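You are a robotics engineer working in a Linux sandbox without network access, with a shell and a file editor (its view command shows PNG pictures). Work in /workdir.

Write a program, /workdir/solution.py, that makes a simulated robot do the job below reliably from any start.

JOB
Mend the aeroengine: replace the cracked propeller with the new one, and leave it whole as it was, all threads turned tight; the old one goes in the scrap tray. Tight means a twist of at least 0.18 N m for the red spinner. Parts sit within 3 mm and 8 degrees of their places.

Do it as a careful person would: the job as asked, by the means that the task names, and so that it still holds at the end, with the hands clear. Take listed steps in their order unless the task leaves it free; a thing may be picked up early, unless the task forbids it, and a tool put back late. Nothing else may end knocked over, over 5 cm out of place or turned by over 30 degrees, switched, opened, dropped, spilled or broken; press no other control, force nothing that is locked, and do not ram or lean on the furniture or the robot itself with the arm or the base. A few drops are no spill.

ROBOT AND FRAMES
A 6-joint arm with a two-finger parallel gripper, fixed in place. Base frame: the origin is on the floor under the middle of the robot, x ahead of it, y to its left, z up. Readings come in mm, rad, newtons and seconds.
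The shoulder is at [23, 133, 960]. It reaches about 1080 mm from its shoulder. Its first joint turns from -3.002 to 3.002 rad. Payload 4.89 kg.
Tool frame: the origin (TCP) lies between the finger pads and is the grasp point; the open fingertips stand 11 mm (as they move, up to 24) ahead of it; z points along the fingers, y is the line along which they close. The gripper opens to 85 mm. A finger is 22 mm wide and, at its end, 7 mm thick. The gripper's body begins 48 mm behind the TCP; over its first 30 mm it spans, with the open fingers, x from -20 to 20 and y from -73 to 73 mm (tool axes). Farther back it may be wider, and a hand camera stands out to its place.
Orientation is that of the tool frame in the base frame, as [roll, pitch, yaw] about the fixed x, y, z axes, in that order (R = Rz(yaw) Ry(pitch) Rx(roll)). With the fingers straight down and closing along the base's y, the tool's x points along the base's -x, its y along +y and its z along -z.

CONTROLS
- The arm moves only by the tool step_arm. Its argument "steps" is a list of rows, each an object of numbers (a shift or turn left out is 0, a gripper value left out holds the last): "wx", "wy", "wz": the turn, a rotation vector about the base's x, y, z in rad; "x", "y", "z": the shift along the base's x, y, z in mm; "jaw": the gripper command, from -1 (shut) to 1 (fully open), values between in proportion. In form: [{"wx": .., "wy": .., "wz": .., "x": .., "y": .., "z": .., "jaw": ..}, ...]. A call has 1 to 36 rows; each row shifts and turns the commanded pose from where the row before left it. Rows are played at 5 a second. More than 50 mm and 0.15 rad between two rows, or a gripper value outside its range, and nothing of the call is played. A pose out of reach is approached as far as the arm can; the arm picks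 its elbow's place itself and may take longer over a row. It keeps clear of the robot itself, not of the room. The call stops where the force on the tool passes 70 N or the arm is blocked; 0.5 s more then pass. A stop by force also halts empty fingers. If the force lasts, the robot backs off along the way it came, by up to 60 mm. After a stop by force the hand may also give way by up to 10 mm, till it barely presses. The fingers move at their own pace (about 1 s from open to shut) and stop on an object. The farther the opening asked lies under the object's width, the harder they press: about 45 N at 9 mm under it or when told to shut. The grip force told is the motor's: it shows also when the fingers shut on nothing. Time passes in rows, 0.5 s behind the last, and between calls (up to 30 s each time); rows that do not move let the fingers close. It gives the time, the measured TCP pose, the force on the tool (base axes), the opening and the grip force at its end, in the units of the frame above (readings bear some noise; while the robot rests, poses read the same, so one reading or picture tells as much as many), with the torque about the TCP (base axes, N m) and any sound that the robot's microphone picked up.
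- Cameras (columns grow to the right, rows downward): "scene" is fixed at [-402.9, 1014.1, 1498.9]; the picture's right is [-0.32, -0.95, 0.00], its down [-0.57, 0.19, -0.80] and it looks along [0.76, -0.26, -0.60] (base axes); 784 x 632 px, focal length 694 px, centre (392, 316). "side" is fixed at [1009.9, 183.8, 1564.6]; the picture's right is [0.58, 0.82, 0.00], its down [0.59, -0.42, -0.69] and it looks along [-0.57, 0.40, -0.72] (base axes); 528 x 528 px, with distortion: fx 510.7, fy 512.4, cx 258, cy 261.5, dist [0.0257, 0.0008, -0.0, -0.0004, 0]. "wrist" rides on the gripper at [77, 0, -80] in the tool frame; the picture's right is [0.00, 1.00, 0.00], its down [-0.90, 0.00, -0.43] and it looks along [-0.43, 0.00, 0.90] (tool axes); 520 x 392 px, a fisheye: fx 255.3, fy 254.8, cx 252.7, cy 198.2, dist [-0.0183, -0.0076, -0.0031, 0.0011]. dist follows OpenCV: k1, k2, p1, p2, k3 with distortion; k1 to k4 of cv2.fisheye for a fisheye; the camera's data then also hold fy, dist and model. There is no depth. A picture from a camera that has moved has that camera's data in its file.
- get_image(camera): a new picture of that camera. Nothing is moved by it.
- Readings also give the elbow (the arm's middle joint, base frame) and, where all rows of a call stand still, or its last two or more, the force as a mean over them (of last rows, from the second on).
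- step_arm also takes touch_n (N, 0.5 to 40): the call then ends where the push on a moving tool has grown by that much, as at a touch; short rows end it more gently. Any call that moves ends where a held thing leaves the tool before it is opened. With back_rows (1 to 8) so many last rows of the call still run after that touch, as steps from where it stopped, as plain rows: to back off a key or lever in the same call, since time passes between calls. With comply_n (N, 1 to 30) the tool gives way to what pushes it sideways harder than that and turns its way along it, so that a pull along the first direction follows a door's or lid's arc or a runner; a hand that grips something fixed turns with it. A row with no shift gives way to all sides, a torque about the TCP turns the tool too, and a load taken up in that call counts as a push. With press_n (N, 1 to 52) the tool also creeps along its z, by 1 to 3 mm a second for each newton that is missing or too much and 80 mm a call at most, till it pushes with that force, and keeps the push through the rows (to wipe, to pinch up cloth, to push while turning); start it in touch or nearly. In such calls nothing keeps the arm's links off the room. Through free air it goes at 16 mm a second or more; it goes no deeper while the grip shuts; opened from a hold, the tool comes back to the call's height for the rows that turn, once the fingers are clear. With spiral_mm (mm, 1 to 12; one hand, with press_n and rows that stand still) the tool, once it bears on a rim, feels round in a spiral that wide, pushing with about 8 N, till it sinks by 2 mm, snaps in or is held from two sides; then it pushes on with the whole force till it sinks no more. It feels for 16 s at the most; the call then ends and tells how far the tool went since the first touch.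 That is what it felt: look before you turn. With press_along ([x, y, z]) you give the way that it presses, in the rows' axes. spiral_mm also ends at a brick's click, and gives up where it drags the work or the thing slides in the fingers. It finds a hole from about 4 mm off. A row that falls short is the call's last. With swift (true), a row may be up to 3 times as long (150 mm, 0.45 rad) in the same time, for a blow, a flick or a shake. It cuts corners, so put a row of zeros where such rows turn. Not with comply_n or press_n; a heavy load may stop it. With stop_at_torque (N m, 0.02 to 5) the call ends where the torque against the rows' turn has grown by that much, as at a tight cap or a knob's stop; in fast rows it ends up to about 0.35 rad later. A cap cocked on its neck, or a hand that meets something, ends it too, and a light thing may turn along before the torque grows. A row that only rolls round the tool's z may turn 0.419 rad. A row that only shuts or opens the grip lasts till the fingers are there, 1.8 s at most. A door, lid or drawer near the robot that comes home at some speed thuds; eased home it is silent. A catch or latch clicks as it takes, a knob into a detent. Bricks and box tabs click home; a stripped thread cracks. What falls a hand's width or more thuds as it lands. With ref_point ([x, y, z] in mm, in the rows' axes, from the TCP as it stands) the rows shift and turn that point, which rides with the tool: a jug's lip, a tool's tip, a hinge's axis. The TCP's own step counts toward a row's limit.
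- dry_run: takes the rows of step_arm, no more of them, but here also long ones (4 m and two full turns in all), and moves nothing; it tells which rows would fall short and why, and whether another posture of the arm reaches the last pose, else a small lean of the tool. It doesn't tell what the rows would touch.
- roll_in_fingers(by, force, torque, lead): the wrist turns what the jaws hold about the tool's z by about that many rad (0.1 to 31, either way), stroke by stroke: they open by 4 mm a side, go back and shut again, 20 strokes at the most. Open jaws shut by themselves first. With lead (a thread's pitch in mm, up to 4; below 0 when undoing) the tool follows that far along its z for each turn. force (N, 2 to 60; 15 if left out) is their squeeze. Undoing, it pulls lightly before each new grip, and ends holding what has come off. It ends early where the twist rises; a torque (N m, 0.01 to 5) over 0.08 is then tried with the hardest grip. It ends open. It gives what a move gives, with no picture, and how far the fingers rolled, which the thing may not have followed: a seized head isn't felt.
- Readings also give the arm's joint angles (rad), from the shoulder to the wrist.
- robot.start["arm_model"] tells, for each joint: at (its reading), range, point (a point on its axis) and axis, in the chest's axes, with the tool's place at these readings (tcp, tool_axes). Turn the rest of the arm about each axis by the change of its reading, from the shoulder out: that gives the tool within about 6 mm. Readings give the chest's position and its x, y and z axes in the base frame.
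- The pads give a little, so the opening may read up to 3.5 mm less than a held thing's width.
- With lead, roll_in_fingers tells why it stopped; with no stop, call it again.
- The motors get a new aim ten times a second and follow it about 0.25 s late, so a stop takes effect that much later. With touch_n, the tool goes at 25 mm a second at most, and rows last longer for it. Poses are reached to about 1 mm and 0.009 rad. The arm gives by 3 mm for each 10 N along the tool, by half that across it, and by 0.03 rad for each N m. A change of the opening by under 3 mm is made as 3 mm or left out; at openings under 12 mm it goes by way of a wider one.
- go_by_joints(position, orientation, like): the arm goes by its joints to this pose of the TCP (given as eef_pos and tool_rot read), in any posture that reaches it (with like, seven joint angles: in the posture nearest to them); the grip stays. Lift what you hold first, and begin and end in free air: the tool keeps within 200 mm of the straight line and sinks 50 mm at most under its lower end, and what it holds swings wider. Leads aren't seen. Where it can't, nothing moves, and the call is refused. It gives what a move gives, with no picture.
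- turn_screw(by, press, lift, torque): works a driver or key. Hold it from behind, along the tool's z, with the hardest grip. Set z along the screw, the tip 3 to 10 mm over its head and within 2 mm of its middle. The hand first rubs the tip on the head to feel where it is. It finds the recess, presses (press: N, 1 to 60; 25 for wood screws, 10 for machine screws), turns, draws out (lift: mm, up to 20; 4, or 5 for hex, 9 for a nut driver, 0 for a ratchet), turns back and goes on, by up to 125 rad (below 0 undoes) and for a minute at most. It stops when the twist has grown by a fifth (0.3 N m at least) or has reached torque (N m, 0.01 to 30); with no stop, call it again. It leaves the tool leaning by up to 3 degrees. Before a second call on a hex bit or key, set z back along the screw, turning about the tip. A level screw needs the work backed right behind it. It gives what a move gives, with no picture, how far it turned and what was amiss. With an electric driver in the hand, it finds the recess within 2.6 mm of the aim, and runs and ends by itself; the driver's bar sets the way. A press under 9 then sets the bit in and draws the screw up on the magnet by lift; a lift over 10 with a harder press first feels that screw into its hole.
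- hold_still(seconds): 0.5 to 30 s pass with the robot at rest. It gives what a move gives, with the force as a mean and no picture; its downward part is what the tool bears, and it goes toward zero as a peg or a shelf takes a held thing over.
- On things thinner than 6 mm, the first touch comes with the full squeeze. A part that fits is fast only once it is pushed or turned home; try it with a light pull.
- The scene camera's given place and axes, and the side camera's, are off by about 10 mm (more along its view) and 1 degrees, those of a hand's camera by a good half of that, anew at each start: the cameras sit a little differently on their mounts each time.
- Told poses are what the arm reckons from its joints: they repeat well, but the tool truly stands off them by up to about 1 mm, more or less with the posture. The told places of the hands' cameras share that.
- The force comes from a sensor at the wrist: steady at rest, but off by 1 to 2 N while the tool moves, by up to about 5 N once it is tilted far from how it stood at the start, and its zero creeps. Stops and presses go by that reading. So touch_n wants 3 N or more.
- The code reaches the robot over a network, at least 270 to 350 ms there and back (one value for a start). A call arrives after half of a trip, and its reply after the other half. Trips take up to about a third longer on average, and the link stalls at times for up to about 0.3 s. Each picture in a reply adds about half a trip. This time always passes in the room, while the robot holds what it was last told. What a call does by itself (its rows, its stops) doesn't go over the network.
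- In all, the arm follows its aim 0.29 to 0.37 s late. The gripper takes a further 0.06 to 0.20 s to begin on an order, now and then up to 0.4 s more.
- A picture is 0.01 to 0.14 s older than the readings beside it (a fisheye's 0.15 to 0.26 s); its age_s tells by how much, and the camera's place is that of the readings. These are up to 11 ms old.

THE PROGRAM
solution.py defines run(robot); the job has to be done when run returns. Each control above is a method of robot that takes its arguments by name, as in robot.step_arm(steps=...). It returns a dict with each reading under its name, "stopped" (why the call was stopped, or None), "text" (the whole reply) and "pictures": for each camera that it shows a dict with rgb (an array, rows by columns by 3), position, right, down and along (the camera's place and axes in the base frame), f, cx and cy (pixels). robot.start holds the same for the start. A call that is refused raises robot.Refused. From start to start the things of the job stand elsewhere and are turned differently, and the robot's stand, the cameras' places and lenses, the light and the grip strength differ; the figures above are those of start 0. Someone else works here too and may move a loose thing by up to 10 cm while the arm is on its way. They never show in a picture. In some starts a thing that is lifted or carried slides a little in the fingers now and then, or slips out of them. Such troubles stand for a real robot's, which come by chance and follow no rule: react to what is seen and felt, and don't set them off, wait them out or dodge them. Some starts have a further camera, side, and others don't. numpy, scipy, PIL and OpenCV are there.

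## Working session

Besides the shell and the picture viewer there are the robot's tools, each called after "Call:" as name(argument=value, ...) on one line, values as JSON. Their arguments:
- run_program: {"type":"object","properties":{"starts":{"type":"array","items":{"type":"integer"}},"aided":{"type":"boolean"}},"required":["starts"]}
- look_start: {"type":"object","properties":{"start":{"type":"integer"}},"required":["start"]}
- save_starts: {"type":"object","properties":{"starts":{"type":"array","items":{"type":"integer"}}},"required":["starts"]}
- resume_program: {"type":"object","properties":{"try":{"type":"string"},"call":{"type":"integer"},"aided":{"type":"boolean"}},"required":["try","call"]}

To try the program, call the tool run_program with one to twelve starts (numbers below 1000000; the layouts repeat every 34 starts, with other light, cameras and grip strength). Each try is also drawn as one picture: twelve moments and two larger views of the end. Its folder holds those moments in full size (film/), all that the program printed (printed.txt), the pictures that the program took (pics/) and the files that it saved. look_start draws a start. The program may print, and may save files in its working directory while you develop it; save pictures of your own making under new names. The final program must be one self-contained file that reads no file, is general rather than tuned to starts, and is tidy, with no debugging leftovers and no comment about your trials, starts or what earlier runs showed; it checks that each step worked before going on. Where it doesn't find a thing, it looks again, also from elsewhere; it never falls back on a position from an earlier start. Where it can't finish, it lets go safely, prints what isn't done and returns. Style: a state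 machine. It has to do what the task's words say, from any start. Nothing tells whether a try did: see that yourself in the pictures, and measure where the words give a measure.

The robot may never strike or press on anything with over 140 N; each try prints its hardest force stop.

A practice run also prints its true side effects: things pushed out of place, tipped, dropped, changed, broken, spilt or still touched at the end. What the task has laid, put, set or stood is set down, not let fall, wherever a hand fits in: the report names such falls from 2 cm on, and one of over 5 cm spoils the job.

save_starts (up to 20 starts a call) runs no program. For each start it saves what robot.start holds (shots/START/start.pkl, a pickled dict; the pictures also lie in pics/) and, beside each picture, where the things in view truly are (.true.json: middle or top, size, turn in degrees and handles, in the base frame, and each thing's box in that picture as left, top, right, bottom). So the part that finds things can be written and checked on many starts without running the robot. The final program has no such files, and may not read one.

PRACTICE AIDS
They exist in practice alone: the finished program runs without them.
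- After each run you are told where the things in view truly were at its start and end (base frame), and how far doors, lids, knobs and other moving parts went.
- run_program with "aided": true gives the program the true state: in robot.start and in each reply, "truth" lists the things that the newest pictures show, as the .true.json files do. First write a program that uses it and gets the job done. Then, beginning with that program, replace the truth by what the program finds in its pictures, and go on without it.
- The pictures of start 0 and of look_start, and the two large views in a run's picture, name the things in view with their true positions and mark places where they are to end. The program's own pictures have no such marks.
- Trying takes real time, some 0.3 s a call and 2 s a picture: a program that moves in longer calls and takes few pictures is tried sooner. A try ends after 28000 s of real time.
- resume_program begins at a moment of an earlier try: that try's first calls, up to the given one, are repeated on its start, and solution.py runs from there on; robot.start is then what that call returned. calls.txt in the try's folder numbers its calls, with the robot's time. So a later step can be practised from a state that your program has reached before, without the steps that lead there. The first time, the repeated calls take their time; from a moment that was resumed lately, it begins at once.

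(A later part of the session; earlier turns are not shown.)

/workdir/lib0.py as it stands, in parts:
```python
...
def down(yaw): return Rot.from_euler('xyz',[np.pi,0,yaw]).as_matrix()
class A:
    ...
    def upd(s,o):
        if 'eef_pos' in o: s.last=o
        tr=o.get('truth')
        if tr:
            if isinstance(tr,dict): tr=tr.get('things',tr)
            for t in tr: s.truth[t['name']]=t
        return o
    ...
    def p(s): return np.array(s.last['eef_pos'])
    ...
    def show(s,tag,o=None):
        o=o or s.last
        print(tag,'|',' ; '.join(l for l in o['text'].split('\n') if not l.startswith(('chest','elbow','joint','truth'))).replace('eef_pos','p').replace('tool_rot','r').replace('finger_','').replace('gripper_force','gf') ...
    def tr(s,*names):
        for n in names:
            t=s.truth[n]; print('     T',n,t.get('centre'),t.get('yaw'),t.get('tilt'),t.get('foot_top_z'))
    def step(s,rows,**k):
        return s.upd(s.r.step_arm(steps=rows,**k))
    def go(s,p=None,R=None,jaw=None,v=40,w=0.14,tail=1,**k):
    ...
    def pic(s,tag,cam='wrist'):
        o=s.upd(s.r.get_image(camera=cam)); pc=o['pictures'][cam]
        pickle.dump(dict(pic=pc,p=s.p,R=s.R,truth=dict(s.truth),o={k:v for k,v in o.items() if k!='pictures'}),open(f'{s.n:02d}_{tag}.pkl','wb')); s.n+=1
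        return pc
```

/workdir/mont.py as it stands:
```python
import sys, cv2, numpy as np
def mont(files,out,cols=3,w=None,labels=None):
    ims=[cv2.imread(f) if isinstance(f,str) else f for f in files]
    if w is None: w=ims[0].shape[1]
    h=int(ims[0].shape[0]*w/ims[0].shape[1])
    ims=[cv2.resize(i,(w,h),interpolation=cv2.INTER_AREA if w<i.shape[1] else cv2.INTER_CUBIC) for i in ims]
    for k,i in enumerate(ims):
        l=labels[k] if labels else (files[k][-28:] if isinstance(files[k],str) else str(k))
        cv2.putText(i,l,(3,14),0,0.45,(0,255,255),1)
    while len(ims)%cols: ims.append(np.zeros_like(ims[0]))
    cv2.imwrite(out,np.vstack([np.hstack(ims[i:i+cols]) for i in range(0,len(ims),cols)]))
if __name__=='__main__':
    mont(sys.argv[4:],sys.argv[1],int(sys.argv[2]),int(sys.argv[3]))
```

Call:
resume_program(try="003_start0", call=12, aided=true)

```text
start 0: the program ran to its end; ended at 233 s after 41 calls; force stops 0; side effects: re spinner is still touched; picture: runs/004_start0/film.png
truly, at the start (base frame, mm): model aeroengine middle [578.0, 696.0, 850.0], turned -18.0 degrees; new propeller middle [414.0, 789.0, 796.0], turned -167.0 degrees; hub plate middle [578.0, 694.0, 895.0], turned -18.0 degrees; red spinner middle [578.0, 694.0, 918.0], turned -18.0 degrees; cracked propeller middle [578.0, 694.0, 884.0], turned -18.0 degrees; scrap tray top [795.0, 507.0, 793.0], turned -45.0 degrees
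truly, at the end (base frame, mm): model aeroengine middle [578.0, 696.0, 850.0], turned -18.0 degrees; new propeller middle [414.0, 789.0, 796.0], turned -167.0 degrees; hub plate middle [578.0, 694.0, 895.0], turned -18.0 degrees; red spinner middle [577.0, 694.0, 928.0], turned 4.0 degrees; cracked propeller middle [578.0, 694.0, 884.0], turned -18.0 degrees; scrap tray top [795.0, 507.0, 793.0], turned -45.0 degrees; teal project board middle [639.0, 662.0, 784.0], turned -45.0 degrees; timer dial middle [643.0, 948.0, 828.0], turned to 0.0 degrees (shut 0.0, open 355.0); steel parts dish middle [742.0, 877.0, 801.0], turned -45.0 degrees; kitchen timer middle [643.0, 948.0, 797.0], turned -45.0 degrees; pencil middle [831.0, 795.0, 784.0], turned 43.0 degrees; scrap tray middle [795.0, 507.0, 801.0], turned -45.0 degrees; black computer mouse middle [600.0, 1068.0, 801.0], turned -42.0 degrees; right mouse button middle [630.0, 1075.0, 810.0], turned to -0.0 degrees (shut 0.0, open 2.0); left mouse button middle [603.0, 1098.0, 810.0], turned to -0.0 degrees (shut 0.0, open 2.0); magnifying glass middle [955.0, 742.0, 789.0], turned 25.0 degrees
truly, parts that move: timer dial turns from 0 (shut) to 355 (open) degrees: 0 at the start, 0 to 0 on the way, 0 at the end; right mouse button turns from 0 (shut) to 2 (open) degrees: -0 at the start, -0 to -0 on the way, -0 at the end; left mouse button turns from 0 (shut) to 2 (open) degrees: -0 at the start, -0 to -0 on the way, -0 at the end
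.8] ; mean force: [0.77, 0.89, 2.77] ; moment: [-0.01, 0.11, -0.02] ; gap: 29.7 ; gf: 44.3
turn | t: 67.0 ; p: [577.6, 693.9, 926.2] ; r: [3.136, 0.002, -1.962] ; force: [0.7, 0.8, 3.3] ; mean force: [0.81, 0.91, 3.22] ; moment: [-0.02, 0.09, -0.01] ; gap: 29.7 ; gf: 45.1
turn | t: 68.8 ; p: [577.7, 693.9, 926.2] ; r: [3.136, 0.002, -1.915] ; force: [0.9, 0.4, 3.1] ; mean force: [0.85, 0.56, 3.08] ; moment: [0.04, 0.11, -0.02] ; gap: 29.7 ; gf: 44.9
turn | t: 70.3 ; p: [577.6, 693.9, 926.2] ; r: [3.138, 0.002, -1.88] ; force: [2.2, 1.2, 3.0] ; mean force: [1.88, 1.16, 3.13] ; moment: [0.06, 0.42, 0.0] ; gap: 29.7 ; gf: 45.3
     T red spinner [578.0, 694.0, 918.0] 8.0 0 [900.0, 935.0]
     T model aeroengine [578.0, 696.0, 850.0] -18.0 0 [789.0, 911.0]
     T hub plate [578.0, 694.0, 895.0] -18.0 0 [891.0, 900.0]
     T cracked propeller [578.0, 694.0, 884.0] -18.0 0 [877.0, 891.0]
open | t: 72.7 ; p: [577.6, 694.0, 925.5] ; r: [3.138, 0.002, -1.88] ; force: [0.1, 0.1, 0.5] ; mean force: [0.47, 0.2, 1.06] ; moment: [0.0, 0.03, 0.01] ; gap: 42.9 ; gf: 0.0
roll | t: 112.0 ; p: [577.8, 694.9, 927.1] ; r: [-3.136, -0.003, -1.878] ; force: [0.3, 0.4, 0.0] ; mean force: [0.52, 0.48, 0.17] ; moment: [-0.05, 0.06, 0.0] ; gap: 43.5 ; gf: 0.0 ; fingers rolled: -6.283 ; strokes: 4
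     T red spinner [578.0, 694.0, 919.0] 8.0 0 [901.0, 937.0]
     T model aeroengine [578.0, 696.0, 850.0] -18.0 0 [789.0, 911.0]
roll | t: 151.7 ; p: [577.6, 694.3, 929.1] ; r: [-3.124, -0.011, -1.88] ; force: [0.3, 0.4, -0.3] ; mean force: [0.18, 0.5, -0.5] ; moment: [-0.06, 0.05, -0.01] ; gap: 43.2 ; gf: 0.0 ; fingers rolled: -6.283 ; strokes: 4
     T red spinner [578.0, 694.0, 920.0] 6.0 0 [902.0, 938.0]
     T model aeroengine [578.0, 696.0, 850.0] -18.0 0 [789.0, 911.0]
roll | t: 193.7 ; p: [577.5, 694.4, 930.6] ; r: [-3.126, 0.0, -1.876] ; force: [0.5, 0.5, -0.2] ; mean force: [0.64, 0.29, -0.17] ; moment: [-0.08, 0.08, 0.0] ; gap: 42.3 ; gf: 0.0 ; fingers rolled: -6.283 ; strokes: 4
     T red spinner [578.0, 694.0, 921.0] 5.0 0 [904.0, 939.0]
     T model aeroengine [578.0, 696.0, 850.0] -18.0 0 [789.0, 911.0]
roll | t: 232.1 ; p: [577.3, 694.7, 937.8] ; r: [-3.126, -0.003, -1.881] ; force: [0.8, 0.3, -0.6] ; moment: [-0.06, 0.13, 0.0] ; gap: 28.8 ; gf: 44.5 ; fingers rolled: -6.283 ; strokes: 4 ; stopped: it has come off its thread and is still held
     T red spinner [577.0, 694.0, 928.0] 4.0 1 [910.0, 946.0]
     T model aeroengine [578.0, 696.0, 850.0] -18.0 0 [789.0, 911.0]
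```

```bash
cd /workdir/runs/004_start0; head -30 printed.txt | sed 's/ ; force: [^;]*;/;/' | cut -c1-190
```

```text
s | t: 24.2 ; p: [577.6, 693.4, 964.8] ; r: [-3.14, 0.002, -2.36]; moment: [-0.01, -0.01, 0.03] ; gap: 55.2 ; gf: 0.1
x0.3 | t: 25.7 ; p: [577.7, 693.4, 964.9] ; r: [-3.14, 0.002, -2.36]; moment: [0.0, -0.05, 0.03] ; gap: 55.2 ; gf: 0.0
x0.3 | t: 27.1 ; p: [578.3, 693.0, 964.9] ; r: [-3.14, 0.002, -2.36]; moment: [-0.06, -0.09, 0.02] ; gap: 55.2 ; gf: 0.1
x0.3 | t: 28.5 ; p: [578.3, 693.0, 964.9] ; r: [-3.14, 0.002, -2.36]; moment: [-0.04, -0.07, 0.01] ; gap: 55.2 ; gf: 0.1
x0.3 | t: 29.9 ; p: [578.3, 693.0, 964.9] ; r: [-3.14, 0.002, -2.36]; moment: [-0.03, -0.09, 0.02] ; gap: 55.2 ; gf: 0.1
x-0.3 | t: 31.4 ; p: [578.3, 693.0, 964.9] ; r: [-3.14, 0.002, -2.36]; moment: [-0.09, -0.05, 0.02] ; gap: 55.2 ; gf: 0.0
x-0.3 | t: 32.8 ; p: [578.3, 693.0, 964.9] ; r: [-3.14, 0.002, -2.36]; moment: [-0.03, -0.09, 0.01] ; gap: 55.2 ; gf: 0.0
x-0.3 | t: 34.1 ; p: [577.6, 693.6, 964.8] ; r: [-3.14, 0.002, -2.36]; moment: [-0.1, 0.01, 0.0] ; gap: 55.2 ; gf: 0.1
x-0.3 | t: 35.5 ; p: [577.7, 693.5, 964.7] ; r: [-3.14, 0.002, -2.36]; moment: [-0.04, 0.04, -0.01] ; gap: 55.2 ; gf: 0.1
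x0 | t: 36.9 ; p: [577.7, 693.5, 964.7] ; r: [-3.14, 0.002, -2.36]; mean force: [0.06, 0.33, 0.72] ; moment: [0.0, 0.04, 0.01] ; gap: 55.2 ; gf: 0.1
x0 | t: 38.4 ; p: [577.7, 693.5, 964.7] ; r: [-3.14, 0.002, -2.36]; mean force: [0.09, 0.32, 0.72] ; moment: [-0.04, 0.04, 0.0] ; gap: 55.2 ; gf: 0.1
wx0.004 | t: 39.8 ; p: [577.7, 693.5, 964.7] ; r: [-3.14, 0.002, -2.36]; moment: [-0.07, 0.02, 0.01] ; gap: 55.2 ; gf: 0.1
wx0.004 | t: 41.2 ; p: [577.7, 693.5, 964.7] ; r: [3.14, 0.009, -2.36]; moment: [-0.01, 0.03, 0.01] ; gap: 55.2 ; gf: 0.0
wx0.004 | t: 42.7 ; p: [577.7, 693.4, 964.8] ; r: [3.131, 0.005, -2.36]; moment: [-0.05, 0.09, 0.01] ; gap: 55.2 ; gf: 0.1
wx-0.004 | t: 44.0 ; p: [577.7, 693.4, 964.8] ; r: [3.131, 0.005, -2.36]; moment: [-0.06, 0.16, 0.01] ; gap: 55.2 ; gf: 0.1
wx-0.004 | t: 45.4 ; p: [577.6, 693.6, 965.0] ; r: [-3.141, 0.002, -2.36]; moment: [-0.03, 0.0, 0.0] ; gap: 55.2 ; gf: 0.0
wx-0.004 | t: 46.8 ; p: [577.7, 693.5, 964.9] ; r: [-3.141, 0.002, -2.36]; moment: [-0.03, 0.03, 0.0] ; gap: 55.2 ; gf: 0.2
down | t: 48.6 ; p: [577.8, 693.4, 925.5] ; r: [-3.141, 0.002, -2.36]; moment: [-0.01, 0.2, 0.01] ; gap: 55.2 ; gf: 0.1
shut | t: 50.4 ; p: [577.5, 694.1, 926.2] ; r: [-3.14, -0.001, -2.358]; mean force: [-0.12, 1.0, 0.83] ; moment: [-0.07, 0.09, 0.03] ; gap: 29.7 ; gf: 45.1
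turn | t: 52.6 ; p: [577.5, 694.1, 926.2] ; r: [-3.14, -0.002, -2.318]; mean force: [-0.16, 0.83, 2.85] ; moment: [-0.07, 0.08, -0.07] ; gap: 29.7 ; gf: 45.1
turn | t: 54.2 ; p: [577.5, 694.1, 926.2] ; r: [-3.14, -0.002, -2.277]; mean force: [0.06, 0.54, 3.18] ; moment: [0.07, 0.06, -0.1] ; gap: 29.7 ; gf: 44.5
turn | t: 55.8 ; p: [577.5, 694.1, 926.2] ; r: [-3.14, 0.0, -2.239]; mean force: [-0.02, 1.0, 3.15] ; moment: [0.01, 0.02, -0.09] ; gap: 29.7 ; gf: 44.6
turn | t: 57.4 ; p: [577.5, 694.1, 926.2] ; r: [-3.14, 0.0, -2.196]; mean force: [0.01, 1.52, 3.3] ; moment: [-0.07, 0.04, -0.07] ; gap: 29.7 ; gf: 44.7
turn | t: 59.0 ; p: [577.5, 694.0, 926.2] ; r: [3.141, 0.0, -2.157]; mean force: [0.33, 0.86, 2.99] ; moment: [-0.06, 0.05, -0.07] ; gap: 29.7 ; gf: 44.8
turn | t: 60.6 ; p: [577.6, 694.0, 926.2] ; r: [-3.142, 0.0, -2.12]; mean force: [-0.01, 0.75, 2.91] ; moment: [0.03, 0.01, -0.04] ; gap: 29.7 ; gf: 44.5
turn | t: 62.2 ; p: [577.6, 694.0, 926.2] ; r: [3.14, 0.0, -2.074]; mean force: [0.5, 0.89, 3.41] ; moment: [-0.01, 0.11, -0.04] ; gap: 29.7 ; gf: 44.6
turn | t: 63.8 ; p: [577.6, 694.0, 926.2] ; r: [3.14, 0.0, -2.039]; mean force: [0.54, 0.96, 3.4] ; moment: [-0.03, 0.07, -0.04] ; gap: 29.7 ; gf: 45.3
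turn | t: 65.4 ; p: [577.6, 693.9, 926.2] ; r: [3.138, 0.002, -1.997]; mean force: [0.77, 0.89, 2.77] ; moment: [-0.01, 0.11, -0.02] ; gap: 29.7 ; gf: 44.3
turn | t: 67.0 ; p: [577.6, 693.9, 926.2] ; r: [3.136, 0.002, -1.962]; mean force: [0.81, 0.91, 3.22] ; moment: [-0.02, 0.09, -0.01] ; gap: 29.7 ; gf: 45.1
turn | t: 68.8 ; p: [577.7, 693.9, 926.2] ; r: [3.136, 0.002, -1.915]; mean force: [0.85, 0.56, 3.08] ; moment: [0.04, 0.11, -0.02] ; gap: 29.7 ; gf: 44.9
```

```bash
cd /workdir; cat > exp.py <<'E'
def run(robot):
    a=A(robot)
    U=np.array([.7071,-.7071]);V=np.array([.7071,.7071]);M=np.array([639.,662])
    Y=np.pi+0.785
    a.go(a.p+[0,0,25],v=10); a.show('lift'); a.pic('lift')
    s=M+110*U-60*V; h=M+110*U+5*V
    a.go([*s,960],down(Y)); a.go([*s,825]); a.show('pre')
    a.go([*s,808],touch_n=4,v=2); a.show('touch')
    a.step([{'jaw':0.2},{'x':0}]); a.go([*s,870]); a.pic('spinner'); a.tr('red spinner')
    a.go([*s,960]); a.go([578,694,960]); a.go([578,694,935]); a.pic('plate')
    a.go([578,694,915.5],v=10); a.step([{'jaw':-1}]); a.show('plate')
    a.go([578,694,955],v=8); a.show('lift'); a.pic('platelift'); a.tr('hub plate')
    a.go([*h,960]); a.go([*h,825]); a.go([*h,808],touch_n=4,v=2); a.show('touch')
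    a.step([{'jaw':0.2},{'x':0}]); a.go([*h,850]); a.pic('plate'); a.tr('hub plate')
    Yp=np.pi+np.radians(-18)
    a.go([*h,960]); a.go([578,694,960],down(Yp)); a.go([578,694,930]); a.pic('old')
    a.go([578,694,902.5],v=10); a.step([{'jaw':-1}]); a.show('old'); a.pic('oldgrip')
    a.go([578,694,955],v=8); a.show('lift'); a.pic('oldlift'); a.tr('cracked propeller')
    a.go([795,507,955],down(Y)); a.go([795,507,830]); a.go([795,507,808],touch_n=4,v=2); a.show('touch')
    a.step([{'jaw':0.},{'x':0}]); a.go([795,507,870]); a.pic('tray'); a.tr('cracked propeller')
    a.go([795,507,960]); a.go([578,694,960],down(Yp),jaw=0.6); a.go([578,694,915]); a.pic('shaft')
    a.go([578,694,915],down(Yp+1.57)); a.pic('shaft')
    a.go([578,694,960]); Yn=np.pi+np.radians(13)
    a.go([440,760,960],down(Yn),jaw=0.2); a.go([414,789,850]); a.show('new'); a.pic('new')
    a.go([414,789,814.5],v=10); a.step([{'jaw':-1}]); a.show('new'); a.pic('newgrip')
    a.go([414,789,850],v=10); a.go([440,760,960]); a.go([578,694,950],down(Yp)); a.pic('over'); a.tr('new propeller')
E
cat lib0.py exp.py > solution.py
```

```text
(no output)
```

Call:
resume_program(try="004_start0", call=53, aided=true)

```text
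start 0: the program ran to its end; ended at 323 s after 54 calls; force stops 0; side effects: re prop is still touched; picture: runs/005_start0/film.png
truly, at the start (base frame, mm): model aeroengine middle [578.0, 696.0, 850.0], turned -18.0 degrees; new propeller middle [414.0, 789.0, 796.0], turned -167.0 degrees; hub plate middle [578.0, 694.0, 895.0], turned -18.0 degrees; red spinner middle [578.0, 694.0, 918.0], turned -18.0 degrees; cracked propeller middle [578.0, 694.0, 884.0], turned -18.0 degrees; scrap tray top [795.0, 507.0, 793.0], turned -45.0 degrees
truly, at the end (base frame, mm): model aeroengine middle [578.0, 695.0, 850.0], turned -18.0 degrees; new propeller middle [578.0, 694.0, 931.0], turned 162.0 degrees; hub plate middle [720.0, 587.0, 793.0], turned -18.0 degrees; red spinner middle [674.0, 542.0, 807.0], turned -23.0 degrees; cracked propeller middle [795.0, 507.0, 800.0], turned 45.0 degrees; scrap tray top [795.0, 507.0, 793.0], turned -45.0 degrees; teal project board middle [639.0, 662.0, 784.0], turned -45.0 degrees; timer dial middle [643.0, 948.0, 828.0], turned to 0.0 degrees (shut 0.0, open 355.0); steel parts dish middle [742.0, 877.0, 801.0], turned -45.0 degrees; kitchen timer middle [643.0, 948.0, 797.0], turned -45.0 degrees; pencil middle [831.0, 795.0, 784.0], turned 43.0 degrees; scrap tray middle [795.0, 507.0, 801.0], turned -45.0 degrees; black computer mouse middle [600.0, 1068.0, 801.0], turned -42.0 degrees; right mouse button middle [630.0, 1075.0, 810.0], turned to -0.0 degrees (shut 0.0, open 2.0); scroll wheel middle [622.0, 1092.0, 802.0], turned to 0.0 degrees (shut 0.0, open 360.0); left mouse button middle [603.0, 1098.0, 810.0], turned to -0.0 degrees (shut 0.0, open 2.0)
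truly, parts that move: timer dial turns from 0 (shut) to 355 (open) degrees: 0 at the start, 0 to 0 on the way, 0 at the end; right mouse button turns from 0 (shut) to 2 (open) degrees: -0 at the start, -0 to -0 on the way, -0 at the end; left mouse button turns from 0 (shut) to 2 (open) degrees: -0 at the start, -0 to -0 on the way, -0 at the end; scroll wheel turns from 0 (shut) to 360 (open) degrees: 0 at the start, 0 to 0 on the way, 0 at the end
, 0.6, -1.0] ; moment: [-0.1, 0.13, 0.01] ; gap: 28.8 ; gf: 44.9
pre | t: 239.3 ; p: [674.2, 541.8, 825.5] ; r: [-3.138, 0.003, -2.353] ; force: [0.5, 0.6, -0.2] ; moment: [-0.09, 0.08, 0.02] ; gap: 28.8 ; gf: 45.0
touch | t: 241.6 ; p: [674.6, 542.0, 816.8] ; r: [-3.138, 0.003, -2.353] ; force: [0.3, 0.1, 0.6] ; moment: [-0.04, 0.05, 0.02] ; gap: 28.8 ; gf: 44.7 ; stopped in row 7: the force on the tool changed by as much as was asked; the commanded pose now lies on the row's line, as far along as the tool got
     T red spinner [674.0, 542.0, 807.0] -23.0 0 [789.0, 824.0]
plate | t: 254.9 ; p: [578.0, 694.2, 915.8] ; r: [-3.14, 0.003, -2.353] ; force: [0.3, 0.7, 0.8] ; mean force: [0.79, 0.42, 0.87] ; moment: [-0.04, 0.13, 0.01] ; gap: 33.6 ; gf: 44.6
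lift | t: 257.1 ; p: [578.6, 693.9, 954.7] ; r: [-3.138, 0.003, -2.353] ; force: [0.7, 0.1, -0.4] ; moment: [-0.01, 0.11, 0.01] ; gap: 33.6 ; gf: 45.4
     T hub plate [578.0, 694.0, 934.0] -18.0 0 [930.0, 939.0]
touch | t: 264.5 ; p: [720.6, 587.6, 813.7] ; r: [-3.138, 0.003, -2.353] ; force: [0.7, 0.5, 0.4] ; moment: [-0.06, 0.09, 0.01] ; gap: 33.6 ; gf: 44.9 ; stopped in row 9: the force on the tool changed by as much as was asked; the commanded pose now lies on the row's line, as far along as the tool got
     T hub plate [720.0, 587.0, 793.0] -18.0 0 [789.0, 798.0]
old | t: 278.6 ; p: [578.2, 693.9, 902.5] ; r: [3.138, 0.0, 2.827] ; force: [0.8, 0.2, 0.4] ; mean force: [0.89, 0.11, 0.38] ; moment: [-0.02, 0.12, 0.01] ; gap: 26.1 ; gf: 45.2
lift | t: 281.7 ; p: [578.3, 694.2, 954.8] ; r: [3.138, 0.0, 2.827] ; force: [0.1, -0.1, -0.2] ; moment: [0.01, 0.02, -0.01] ; gap: 26.1 ; gf: 44.4
     T cracked propeller [578.0, 694.0, 936.0] -18.0 0 [929.0, 943.0]
touch | t: 290.1 ; p: [795.4, 507.5, 818.8] ; r: [-3.138, -0.002, -2.358] ; force: [1.0, 0.0, 0.7] ; moment: [0.0, 0.11, 0.02] ; gap: 26.1 ; gf: 45.2 ; stopped in row 9: the force on the tool changed by as much as was asked; the commanded pose now lies on the row's line, as far along as the tool got
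     T cracked propeller [795.0, 507.0, 800.0] 45.0 0 [793.0, 807.0]
new | t: 311.4 ; p: [414.3, 789.0, 849.6] ; r: [-3.14, 0.005, -2.911] ; force: [0.6, 0.2, 0.2] ; moment: [-0.02, 0.08, 0.01] ; gap: 51.6 ; gf: 0.0
new | t: 315.8 ; p: [413.4, 789.0, 814.9] ; r: [-3.14, 0.005, -2.911] ; force: [0.7, 0.7, 0.9] ; mean force: [0.44, 0.53, 0.61] ; moment: [-0.12, 0.13, 0.0] ; gap: 26.1 ; gf: 44.7
     T new propeller [579.0, 693.0, 931.0] 162.0 1 [923.0, 938.0]
```

```bash
cd /workdir; tail -3 runs/004_start0/calls.txt
```

```text
51 194.2 s get_image
52 232.1 s roll_in_fingers
53 232.5 s get_image
```

```bash
cd /workdir; cat > crop.py <<'E'
import sys,pickle,cv2,os
from mont import mont
# usage: crop.py out cols x0 y0 x1 y1 scale files
out,cols=sys.argv[1],int(sys.argv[2]); x0,y0,x1,y1=map(int,sys.argv[3:7]); sc=float(sys.argv[7]); fs=sys.argv[8:]
ims=[(pickle.load(open(f,'rb'))['pic']['rgb'][...,::-1] if f.endswith('pkl') else cv2.imread(f))[y0:y1,x0:x1].copy() for f in fs]
mont(ims,out,cols,int((x1-x0)*sc),[os.path.basename(f) for f in fs])
E
python3 crop.py v/a.png 4 150 150 370 360 2.2 runs/005_start0/*.pkl
```

```text
(no output)
```

View /workdir/v/a.png

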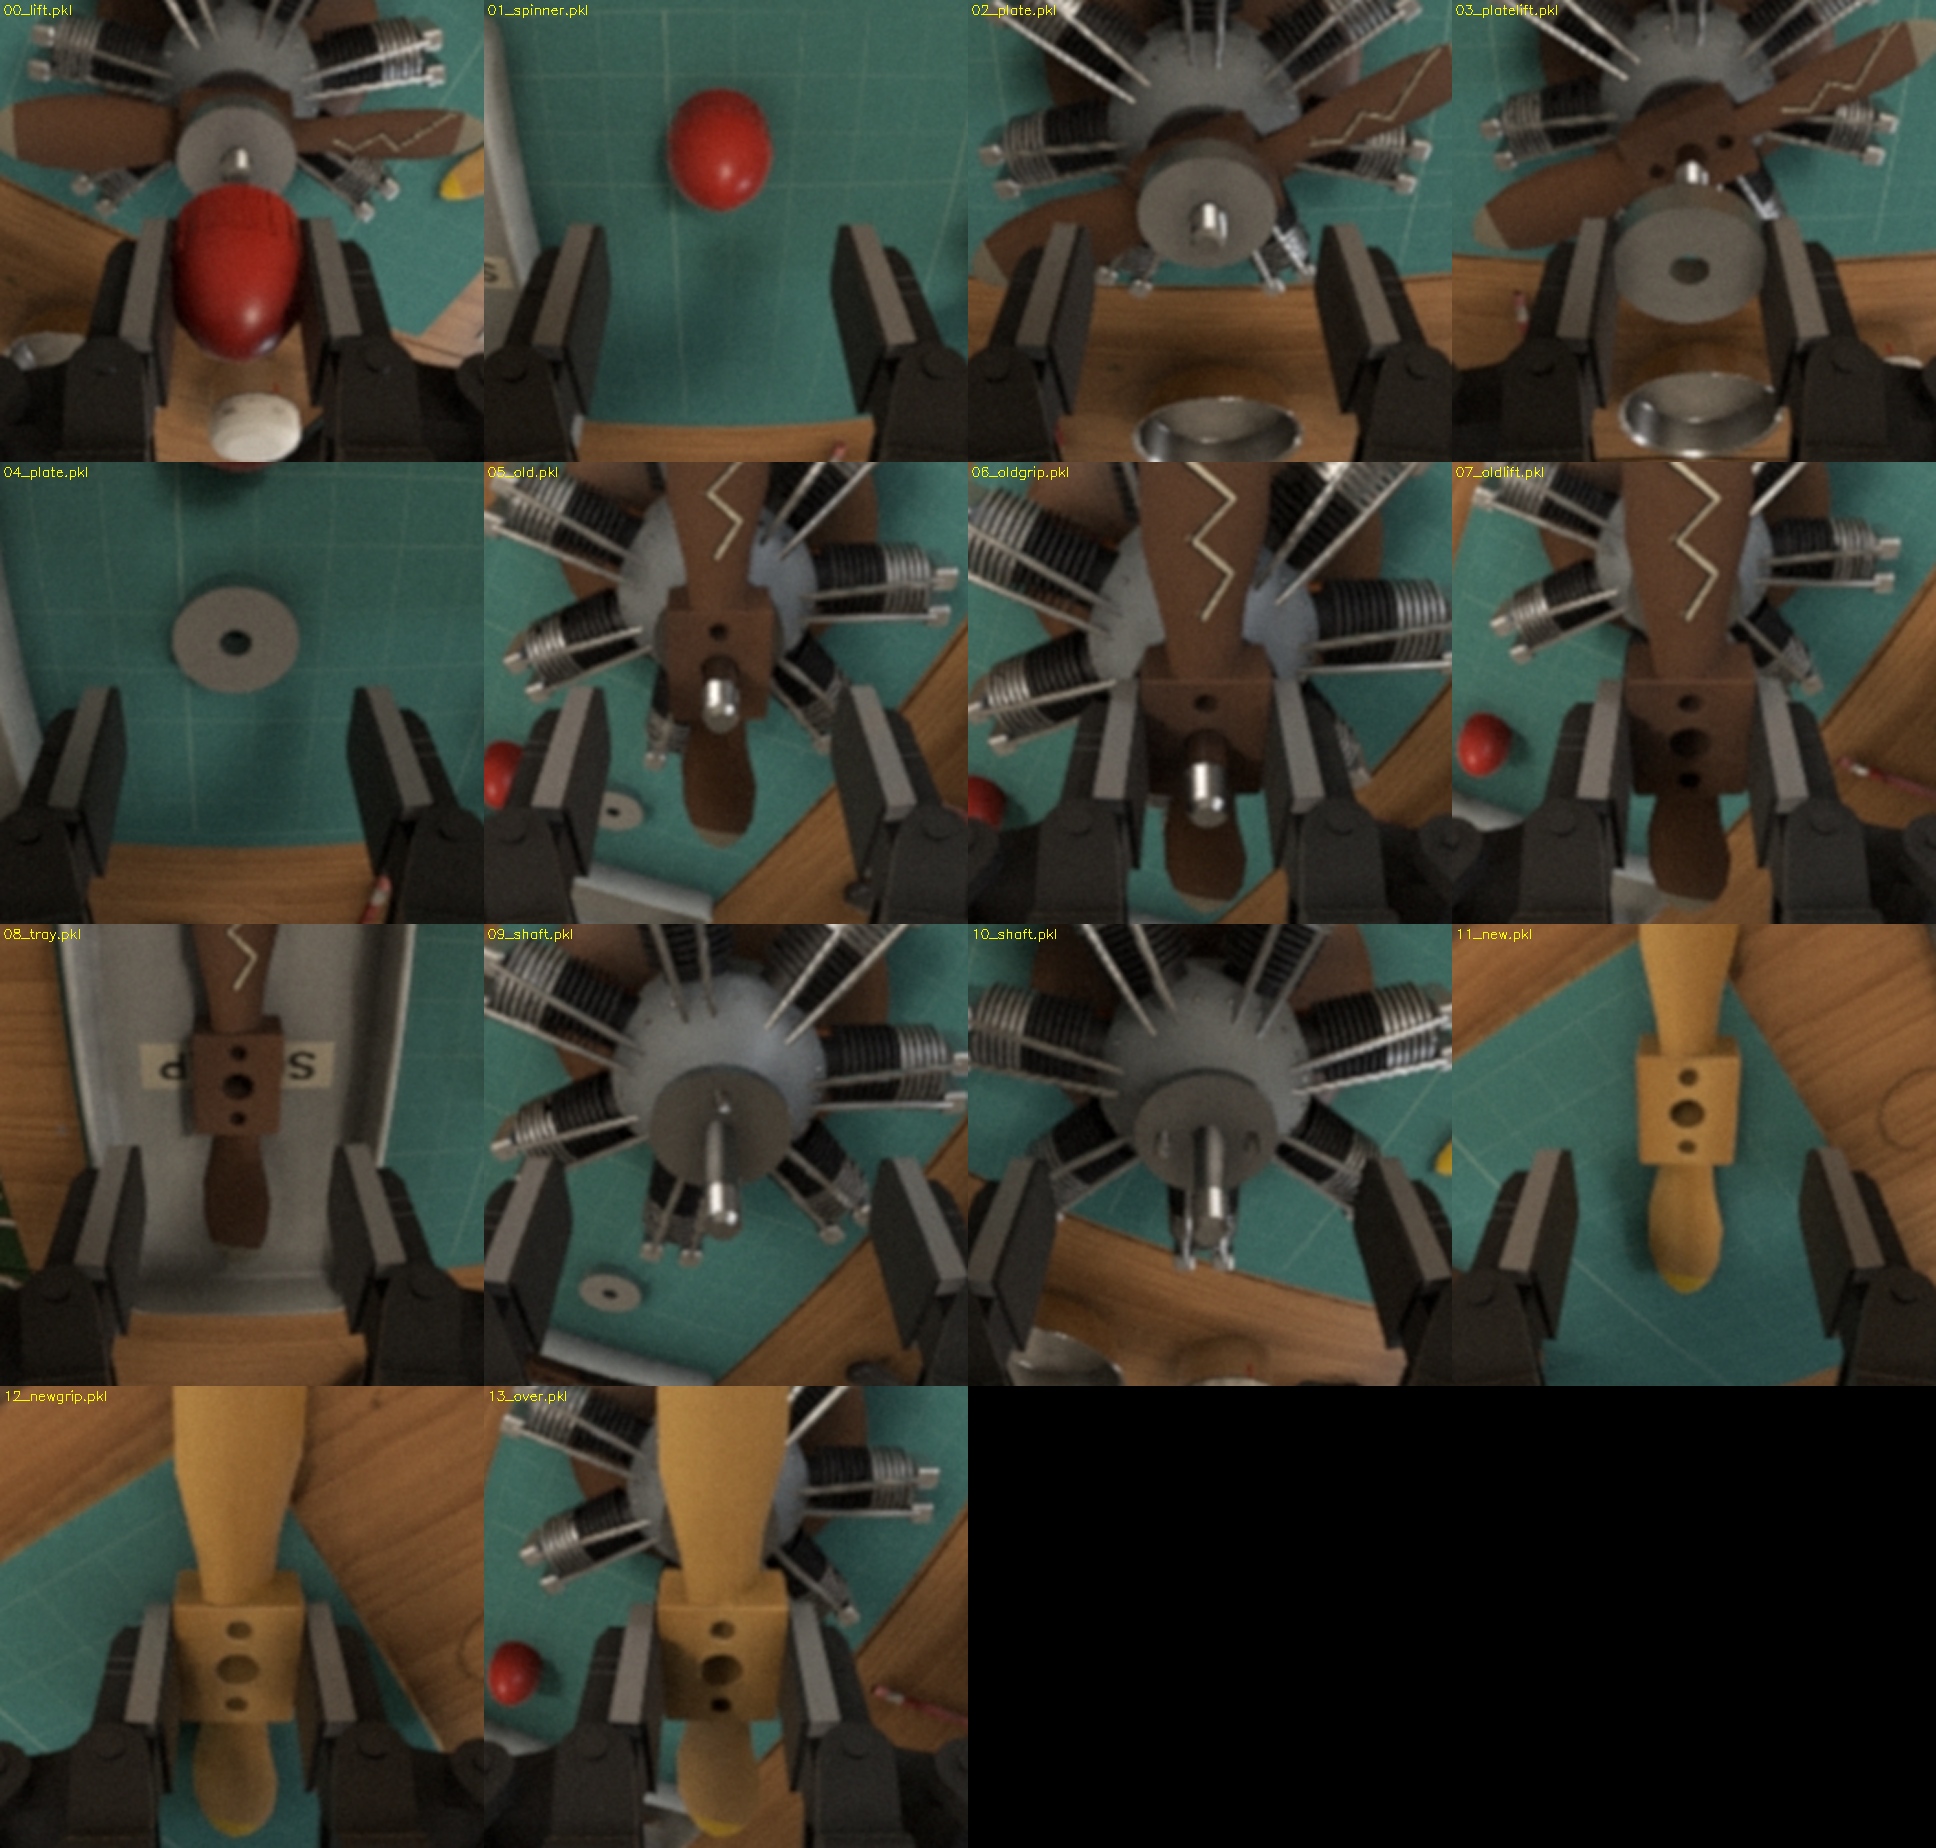

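```bash
cd /workdir; tail -1 runs/005_start0/calls.txt; cat > exp.py <<'E'
def run(robot):
    a=A(robot)
    Y=np.pi+0.785; Yp=np.pi+np.radians(-18)
    for dx,dy,dw in [(0,0,0),(1.5,0,0),(-1.5,0,0),(0,1.5,0),(0,-1.5,0),(2.5,0,0),(-2.5,0,0),(0,0,.1),(0,0,-.1),(0,0,.2),(0,0,0)]:
        a.go([578+dx,694+dy,941],down(Yp+dw),v=10); a.go([578+dx,694+dy,941],down(Yp+dw),v=10); p=a.p
        a.go(a.p+[0,0,-43],touch_n=4,v=2.5); print(dx,dy,dw,p,a.p,a.last['force'],a.last['stopped'] is not None)
    a.pic('in'); a.tr('new propeller','model aeroengine')
    a.step([{'jaw':0.2},{'x':0}]); a.go(a.p+[0,0,50]); a.pic('placed'); a.tr('new propeller')
    h=np.array([720.3,587.3]); s=np.array([674.3,542.])
    a.go([*h,955],down(Y)); a.go([*h,830]); a.go([*h,813.7],v=5); a.step([{'jaw':-1}]); a.show('plate')
    a.go([*h,955]); a.go([578,694,950]); a.pic('plate'); a.tr('hub plate')
    for dx,dy in [(0,0),(1.,0),(-1.,0),(2,0),(-2,0),(0,0)]:
        a.go([578+dx,694+dy,941],v=10); a.go([578+dx,694+dy,941],v=10); p=a.p
        a.go(a.p+[0,0,-30],touch_n=4,v=2.5); print(dx,dy,p,a.p,a.last['force'],a.last['stopped'] is not None)
    a.step([{'jaw':0.2},{'x':0}]); a.go(a.p+[0,0,40]); a.pic('placed'); a.tr('hub plate')
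    a.go([*s,955],down(Y)); a.go([*s,850]); a.go([*s,814.5],v=5); a.step([{'jaw':-1}]); a.show('spinner')
    a.go([*s,955]); a.go([578,694,950]); a.pic('spinner'); a.tr('red spinner')
    for dx,dy in [(1.,0),(-1.,0),(2,0),(-2,0),(0,0)]:
        a.go([578+dx,694+dy,941],v=10); a.go([578+dx,694+dy,941],v=10); p=a.p
        a.go(a.p+[0,0,-20],touch_n=4,v=2); print(dx,dy,p,a.p,a.last['force'],a.last['stopped'] is not None)
    a.pic('sp'); a.tr('red spinner')
    for i in range(6):
        o=a.upd(robot.roll_in_fingers(by=6.28,force=20,lead=1.25,torque=0.25)); a.show('roll'); a.pic('roll')
        a.tr('red spinner','model aeroengine','new propeller','hub plate')
        if o['stopped']: break
E
cat lib0.py exp.py > solution.py
```

```text
107 322.7 s get_image
```

Call:
resume_program(try="005_start0", call=107, aided=true)

```text
start 0: the program ran to its end; ended at 617 s after 98 calls; force stops 0; side effects: none; picture: runs/006_start0/film.png
truly, at the start (base frame, mm): model aeroengine middle [578.0, 696.0, 850.0], turned -18.0 degrees; new propeller middle [414.0, 789.0, 796.0], turned -167.0 degrees; hub plate middle [578.0, 694.0, 895.0], turned -18.0 degrees; red spinner middle [578.0, 694.0, 918.0], turned -18.0 degrees; cracked propeller middle [578.0, 694.0, 884.0], turned -18.0 degrees; scrap tray top [795.0, 507.0, 793.0], turned -45.0 degrees
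truly, at the end (base frame, mm): model aeroengine middle [578.0, 695.0, 850.0], turned -19.0 degrees; new propeller middle [577.0, 694.0, 884.0], turned 161.0 degrees; hub plate middle [577.0, 694.0, 895.0], turned -24.0 degrees; red spinner middle [577.0, 694.0, 918.0], turned -36.0 degrees; cracked propeller middle [795.0, 507.0, 800.0], turned 45.0 degrees; scrap tray top [795.0, 507.0, 793.0], turned -45.0 degrees; teal project board middle [639.0, 662.0, 784.0], turned -45.0 degrees; timer dial middle [643.0, 948.0, 828.0], turned to 0.0 degrees (shut 0.0, open 355.0); steel parts dish middle [742.0, 877.0, 801.0], turned -45.0 degrees; kitchen timer middle [643.0, 948.0, 797.0], turned -45.0 degrees; pencil middle [831.0, 795.0, 784.0], turned 43.0 degrees; scrap tray middle [795.0, 507.0, 801.0], turned -45.0 degrees; black computer mouse middle [600.0, 1068.0, 801.0], turned -42.0 degrees; right mouse button middle [630.0, 1075.0, 810.0], turned to -0.0 degrees (shut 0.0, open 2.0); left mouse button middle [603.0, 1098.0, 810.0], turned to -0.0 degrees (shut 0.0, open 2.0); magnifying glass middle [955.0, 742.0, 789.0], turned 25.0 degrees
truly, parts that move: timer dial turns from 0 (shut) to 355 (open) degrees: 0 at the start, 0 to 0 on the way, 0 at the end; right mouse button turns from 0 (shut) to 2 (open) degrees: -0 at the start, -0 to -0 on the way, -0 at the end; left mouse button turns from 0 (shut) to 2 (open) degrees: -0 at the start, -0 to -0 on the way, -0 at the end; scroll wheel turns from 0 (shut) to 360 (open) degrees: 0 at the start, 0 to 0 on the way, 0 at the end
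ner [577.0, 693.0, 923.0] -23.0 0 [905.0, 940.0]
roll | t: 507.6 ; p: [577.4, 693.1, 930.1] ; r: [3.138, 0.003, -2.353] ; force: [0.5, 1.3, 0.5] ; mean force: [0.41, 1.13, 0.77] ; moment: [-0.2, 0.08, 0.01] ; gap: 42.0 ; gf: 0.1 ; fingers rolled: 6.283 ; strokes: 4
     T red spinner [577.0, 693.0, 921.0] -22.0 0 [904.0, 939.0]
     T model aeroengine [578.0, 695.0, 850.0] -18.0 0 [789.0, 911.0]
     T new propeller [577.0, 693.0, 884.0] 162.0 0 [877.0, 891.0]
     T hub plate [578.0, 693.0, 895.0] -23.0 0 [891.0, 900.0]
roll | t: 538.8 ; p: [577.8, 693.4, 929.6] ; r: [3.138, 0.007, -2.346] ; force: [0.7, 0.3, 0.6] ; mean force: [0.73, 0.48, 0.32] ; moment: [-0.06, 0.12, 0.0] ; gap: 42.3 ; gf: 0.0 ; fingers rolled: 6.283 ; strokes: 4
     T red spinner [577.0, 693.0, 920.0] -22.0 0 [902.0, 938.0]
     T model aeroengine [578.0, 695.0, 850.0] -18.0 0 [789.0, 911.0]
     T new propeller [578.0, 693.0, 884.0] 162.0 0 [877.0, 891.0]
     T hub plate [578.0, 693.0, 895.0] -23.0 0 [891.0, 900.0]
roll | t: 570.0 ; p: [577.8, 693.3, 928.8] ; r: [3.135, 0.012, -2.344] ; force: [1.2, 0.1, 0.2] ; mean force: [0.95, 0.25, 0.29] ; moment: [0.0, 0.19, 0.0] ; gap: 42.3 ; gf: 0.1 ; fingers rolled: 6.283 ; strokes: 4
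     T red spinner [577.0, 693.0, 919.0] -22.0 0 [901.0, 937.0]
     T model aeroengine [578.0, 695.0, 850.0] -18.0 0 [789.0, 911.0]
     T new propeller [577.0, 693.0, 884.0] 162.0 0 [877.0, 891.0]
     T hub plate [578.0, 693.0, 895.0] -23.0 0 [891.0, 900.0]
roll | t: 602.5 ; p: [576.9, 693.3, 928.7] ; r: [3.129, 0.009, -2.346] ; force: [0.6, 0.6, 0.7] ; mean force: [0.57, 0.51, 0.62] ; moment: [-0.09, 0.11, -0.01] ; gap: 42.3 ; gf: 0.1 ; fingers rolled: 6.283 ; strokes: 4
     T red spinner [577.0, 694.0, 918.0] -22.0 0 [900.0, 935.0]
     T model aeroengine [578.0, 695.0, 850.0] -19.0 0 [789.0, 911.0]
     T new propeller [577.0, 694.0, 884.0] 161.0 0 [877.0, 891.0]
     T hub plate [577.0, 694.0, 895.0] -24.0 0 [891.0, 900.0]
roll | t: 616.4 ; p: [576.8, 693.4, 929.1] ; r: [3.131, 0.01, -2.576] ; force: [0.2, 0.7, 0.6] ; mean force: [0.26, 0.67, 0.76] ; moment: [-0.1, 0.04, 0.0] ; gap: 42.3 ; gf: 0.0 ; fingers rolled: 0.157 ; strokes: 2 ; stopped: the twist at the wrist rose to the torque asked for
     T red spinner [577.0, 694.0, 918.0] -36.0 0 [900.0, 935.0]
     T model aeroengine [578.0, 695.0, 850.0] -19.0 0 [789.0, 911.0]
     T new propeller [577.0, 694.0, 884.0] 161.0 0 [877.0, 891.0]
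     T hub plate [577.0, 694.0, 895.0] -24.0 0 [891.0, 900.0]
```

```bash
cd /workdir; head -33 runs/006_start0/printed.txt | cut -c1-200; grep -n "" runs/006_start0/calls.txt | tail -14
```

```text
0 0 0 [578.6 693.8 940.8] [578.2 693.6 925.7] [0.5, 0.6, 1.0] True
1.5 0 0 [579.4 694.5 940.6] [579.6 694.3 936.6] [0.5, 0.4, 0.9] True
-1.5 0 0 [576.5 693.9 941.2] [576.6 694.2 925.7] [0.4, 0.3, 0.6] True
0 1.5 0 [577.8 696.1 941.3] [577.6 695.9 936.6] [1.3, 0.5, 1.0] True
0 -1.5 0 [578.2 691.5 941.5] [578.3 691.9 937. ] [1.2, 0.3, 0.9] True
2.5 0 0 [580.4 694.2 941.7] [580.3 694.1 936.8] [0.3, 0.6, 1.1] True
-2.5 0 0 [575.8 694.2 940.7] [576.  693.4 936.3] [1.3, 0.0, 0.2] True
0 0 0.1 [578.1 693.8 940.8] [578.  694.  925.9] [0.8, 0.5, 1.4] True
0 0 -0.1 [578.1 693.9 942. ] [578.  693.6 925.6] [1.1, 0.3, 0.5] True
0 0 0.2 [578.1 693.6 941.8] [577.9 693.7 909.7] [0.6, 0.3, 1.2] True
0 0 0 [578.1 693.9 941.1] [577.9 693.8 925.6] [0.7, 0.5, 1.5] True
     T new propeller [578.0, 693.0, 907.0] 162.0 1 [899.0, 915.0]
     T model aeroengine [578.0, 696.0, 850.0] -18.0 0 [789.0, 911.0]
     T new propeller [578.0, 694.0, 884.0] 162.0 0 [877.0, 891.0]
plate | t: 396.6 ; p: [719.8, 587.1, 813.6] ; r: [3.14, 0.005, -2.356] ; force: [0.7, -0.1, 0.9] ; mean force: [0.63, 0.14, 0.75] ; moment: [0.01, 0.14, 0.0] ; gap: 33.6 ; gf: 45.0
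     T hub plate [579.0, 694.0, 930.0] -18.0 0 [925.0, 934.0]
0 0 [577.4 694.2 941.1] [577.9 694.1 915.7] [1.2, 0.7, 1.2] True
1.0 0 [578.6 694.8 940.8] [578.3 694.5 935.5] [-0.2, -0.4, 0.3] True
-1.0 0 [577.3 694.1 941.4] [577.4 693.9 915.7] [0.7, 0.3, 1.4] True
2 0 [580.4 694.2 941.2] [580.2 693.9 935.7] [0.4, 0.7, 0.9] True
-2 0 [576.  693.8 941.5] [576.5 694.2 924.8] [0.7, 0.4, 1.2] True
0 0 [577.9 694.6 941.3] [577.9 694.4 934.8] [0.8, -0.1, 0.1] True
     T hub plate [578.0, 694.0, 895.0] -23.0 0 [891.0, 900.0]
spinner | t: 446.8 ; p: [675.0, 542.0, 815.0] ; r: [3.14, 0.005, -2.356] ; force: [0.5, 0.6, 1.3] ; mean force: [0.79, 0.53, 1.22] ; moment: [-0.06, 0.12, 0.02] ; gap: 28.8 ; gf: 44.4
     T red spinner [578.0, 693.0, 942.0] -23.0 0 [924.0, 960.0]
1.0 0 [579.4 694.5 940.7] [578.5 694.7 930.8] [0.2, 0.9, 0.5] True
-1.0 0 [577.7 693.8 939.9] [578.4 694.  930.8] [3.8, 0.7, 0.8] True
2 0 [579.1 693.5 941.1] [579.4 694.5 936.9] [0.4, 0.1, 1.0] True
-2 0 [575.9 693.8 940.8] [577.3 693.7 931.4] [2.5, -1.0, -0.4] True
0 0 [578.4 694.3 940.9] [577.8 693.5 930.9] [-1.2, -2.9, 0.5] True
     T red spinner [577.0, 693.0, 923.0] -23.0 0 [905.0, 940.0]
roll | t: 507.6 ; p: [577.4, 693.1, 930.1] ; r: [3.138, 0.003, -2.353] ; force: [0.5, 1.3, 0.5] ; mean force: [0.41, 1.13, 0.77] ; moment: [-0.2, 0.08, 0.01] ; gap: 42.0 ; gf: 0.1 ; fingers rolled: 6.
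     T red spinner [577.0, 693.0, 921.0] -22.0 0 [904.0, 939.0]
192:192 473.3 s step_arm
193:193 474.9 s step_arm
194:194 477.1 s step_arm
195:195 477.5 s get_image
196:196 507.6 s roll_in_fingers
197:197 508.1 s get_image
198:198 538.8 s roll_in_fingers
199:199 539.1 s get_image
200:200 570.0 s roll_in_fingers
201:201 570.5 s get_image
202:202 602.5 s roll_in_fingers
203:203 602.9 s get_image
204:204 616.4 s roll_in_fingers
205:205 616.7 s get_image
```

```bash
cd /workdir; cat > exp.py <<'E'
def run(robot):
    a=A(robot)
    Y=np.pi+0.785; Yp=np.pi+np.radians(-18)
    def sh(tag):
        o=a.last; print(tag,o['t'],a.p,o['tool_rot'],o['force'],o['stopped'],{k:v for k,v in o.items() if k not in ('t','eef_pos','tool_rot','force','stopped','text','pictures','truth','moment','mean force','finger_gap','gripper_force','joint angles','elbow') and not k.startswith(('chest','joints'))})
    for dx,dy,dw in [(0,0,0),(2.,0,0),(0,-2.5,0),(-3,2,0.),(0,0,0.15)]:
        a.go([578+dx,694+dy,941],down(Yp+dw),v=10); a.go([578+dx,694+dy,941],down(Yp+dw),v=10); sh('at')
        a.go(a.p+[0,0,-43],touch_n=4,v=2.5); sh(' touch')
        for k in range(3):
            if a.p[2]<903.5: break
            a.step([{'x':0}]*3,press_n=8,spiral_mm=4 if a.p[2]>930 else 2); sh(' spiral')
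        a.pic('in'); a.tr('new propeller','model aeroengine')
E
cat lib0.py exp.py > solution.py
```

```text
(no output)
```

Call:
resume_program(try="005_start0", call=107, aided=true)

```text
start 0: the program ran to its end; ended at 403 s after 28 calls; force stops 0; side effects: re prop is still touched; picture: runs/007_start0/film.png
truly, at the start (base frame, mm): model aeroengine middle [578.0, 696.0, 850.0], turned -18.0 degrees; new propeller middle [414.0, 789.0, 796.0], turned -167.0 degrees; hub plate middle [578.0, 694.0, 895.0], turned -18.0 degrees; red spinner middle [578.0, 694.0, 918.0], turned -18.0 degrees; cracked propeller middle [578.0, 694.0, 884.0], turned -18.0 degrees; scrap tray top [795.0, 507.0, 793.0], turned -45.0 degrees
truly, at the end (base frame, mm): model aeroengine middle [578.0, 695.0, 850.0], turned -18.0 degrees; new propeller middle [578.0, 694.0, 884.0], turned 163.0 degrees; hub plate middle [720.0, 587.0, 793.0], turned -18.0 degrees; red spinner middle [674.0, 542.0, 807.0], turned -23.0 degrees; cracked propeller middle [795.0, 507.0, 800.0], turned 45.0 degrees; scrap tray top [795.0, 507.0, 793.0], turned -45.0 degrees; teal project board middle [639.0, 662.0, 784.0], turned -45.0 degrees; steel parts dish middle [742.0, 877.0, 801.0], turned -45.0 degrees; timer dial middle [643.0, 948.0, 828.0], turned to 0.0 degrees (shut 0.0, open 355.0); kitchen timer middle [643.0, 948.0, 797.0], turned -45.0 degrees; pencil middle [831.0, 795.0, 784.0], turned 43.0 degrees; scrap tray middle [795.0, 507.0, 801.0], turned -45.0 degrees; black computer mouse middle [600.0, 1068.0, 801.0], turned -42.0 degrees; right mouse button middle [630.0, 1075.0, 810.0], turned to -0.0 degrees (shut 0.0, open 2.0); left mouse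 button middle [603.0, 1098.0, 810.0], turned to -0.0 degrees (shut 0.0, open 2.0); magnifying glass middle [955.0, 742.0, 789.0], turned 25.0 degrees
truly, parts that move: timer dial turns from 0 (shut) to 355 (open) degrees: 0 at the start, 0 to 0 on the way, 0 at the end; right mouse button turns from 0 (shut) to 2 (open) degrees: -0 at the start, -0 to -0 on the way, -0 at the end; scroll wheel turns from 0 (shut) to 360 (open) degrees: 0 at the start, 0 to 0 on the way, 0 at the end; left mouse button turns from 0 (shut) to 2 (open) degrees: -0 at the start, -0 to -0 on the way, -0 at the end
26] [0.7, 0.3, 1.5] stopped in row 5: the force on the tool changed by as much as was asked; the commanded pose now lies on the row's line, as far along as the tool got {'stopped in row 5': "the force on the tool changed by as much as was asked; the commanded pose now lies on the row's line, as far along as the tool got"}
 spiral 374.9 [578.  693.2 925.6] [3.14, -0.002, 2.826] [0.6, 0.5, 1.4] stopped in row 3: it sank and bears again, or is held from two sides; the commanded pose is now the measured one {'the tool went since the first touch': [3.2, -2.2, -10.9], 'stopped in row 3': 'it sank and bears again, or is held from two sides; the commanded pose is now the measured one'}
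 spiral 380.8 [577.4 694.6 902.9] [-3.135, 0.004, 2.826] [1.3, 0.7, 1.3] stopped in row 3: it sank and bears again, or is held from two sides; the commanded pose is now the measured one {'the tool went since the first touch': [-0.8, 1.3, -22.9], 'stopped in row 3': 'it sank and bears again, or is held from two sides; the commanded pose is now the measured one'}
     T new propeller [578.0, 694.0, 884.0] 162.0 0 [877.0, 891.0]
     T model aeroengine [578.0, 695.0, 850.0] -18.0 0 [789.0, 911.0]
at 384.7 [577.6 694.2 941.7] [3.136, 0.005, 2.978] [1.2, 0.1, 0.0] None {}
 touch 388.7 [577.9 694.  909.7] [3.136, 0.005, 2.976] [0.5, 0.5, 1.1] stopped in row 16: the force on the tool changed by as much as was asked; the commanded pose now lies on the row's line, as far along as the tool got {'stopped in row 16': "the force on the tool changed by as much as was asked; the commanded pose now lies on the row's line, as far along as the tool got"}
 spiral 396.0 [578.1 694.3 908.5] [-3.133, 0.007, 2.904] [-0.8, -1.1, 2.7] stopped in row 3: it sank and bears again, or is held from two sides; the commanded pose is now the measured one {'the tool went since the first touch': [0.5, 0.7, -1.1], 'stopped in row 3': 'it sank and bears again, or is held from two sides; the commanded pose is now the measured one'}
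 spiral 402.6 [577.4 693.9 903.1] [3.126, 0.002, 2.854] [0.6, 0.9, 1.6] stopped in row 3: it sank and bears again, or is held from two sides; the commanded pose is now the measured one {'the tool went since the first touch': [-0.6, -0.6, -5.4], 'stopped in row 3': 'it sank and bears again, or is held from two sides; the commanded pose is now the measured one'}
     T new propeller [578.0, 694.0, 884.0] 163.0 1 [877.0, 892.0]
     T model aeroengine [578.0, 695.0, 850.0] -18.0 0 [789.0, 911.0]
```

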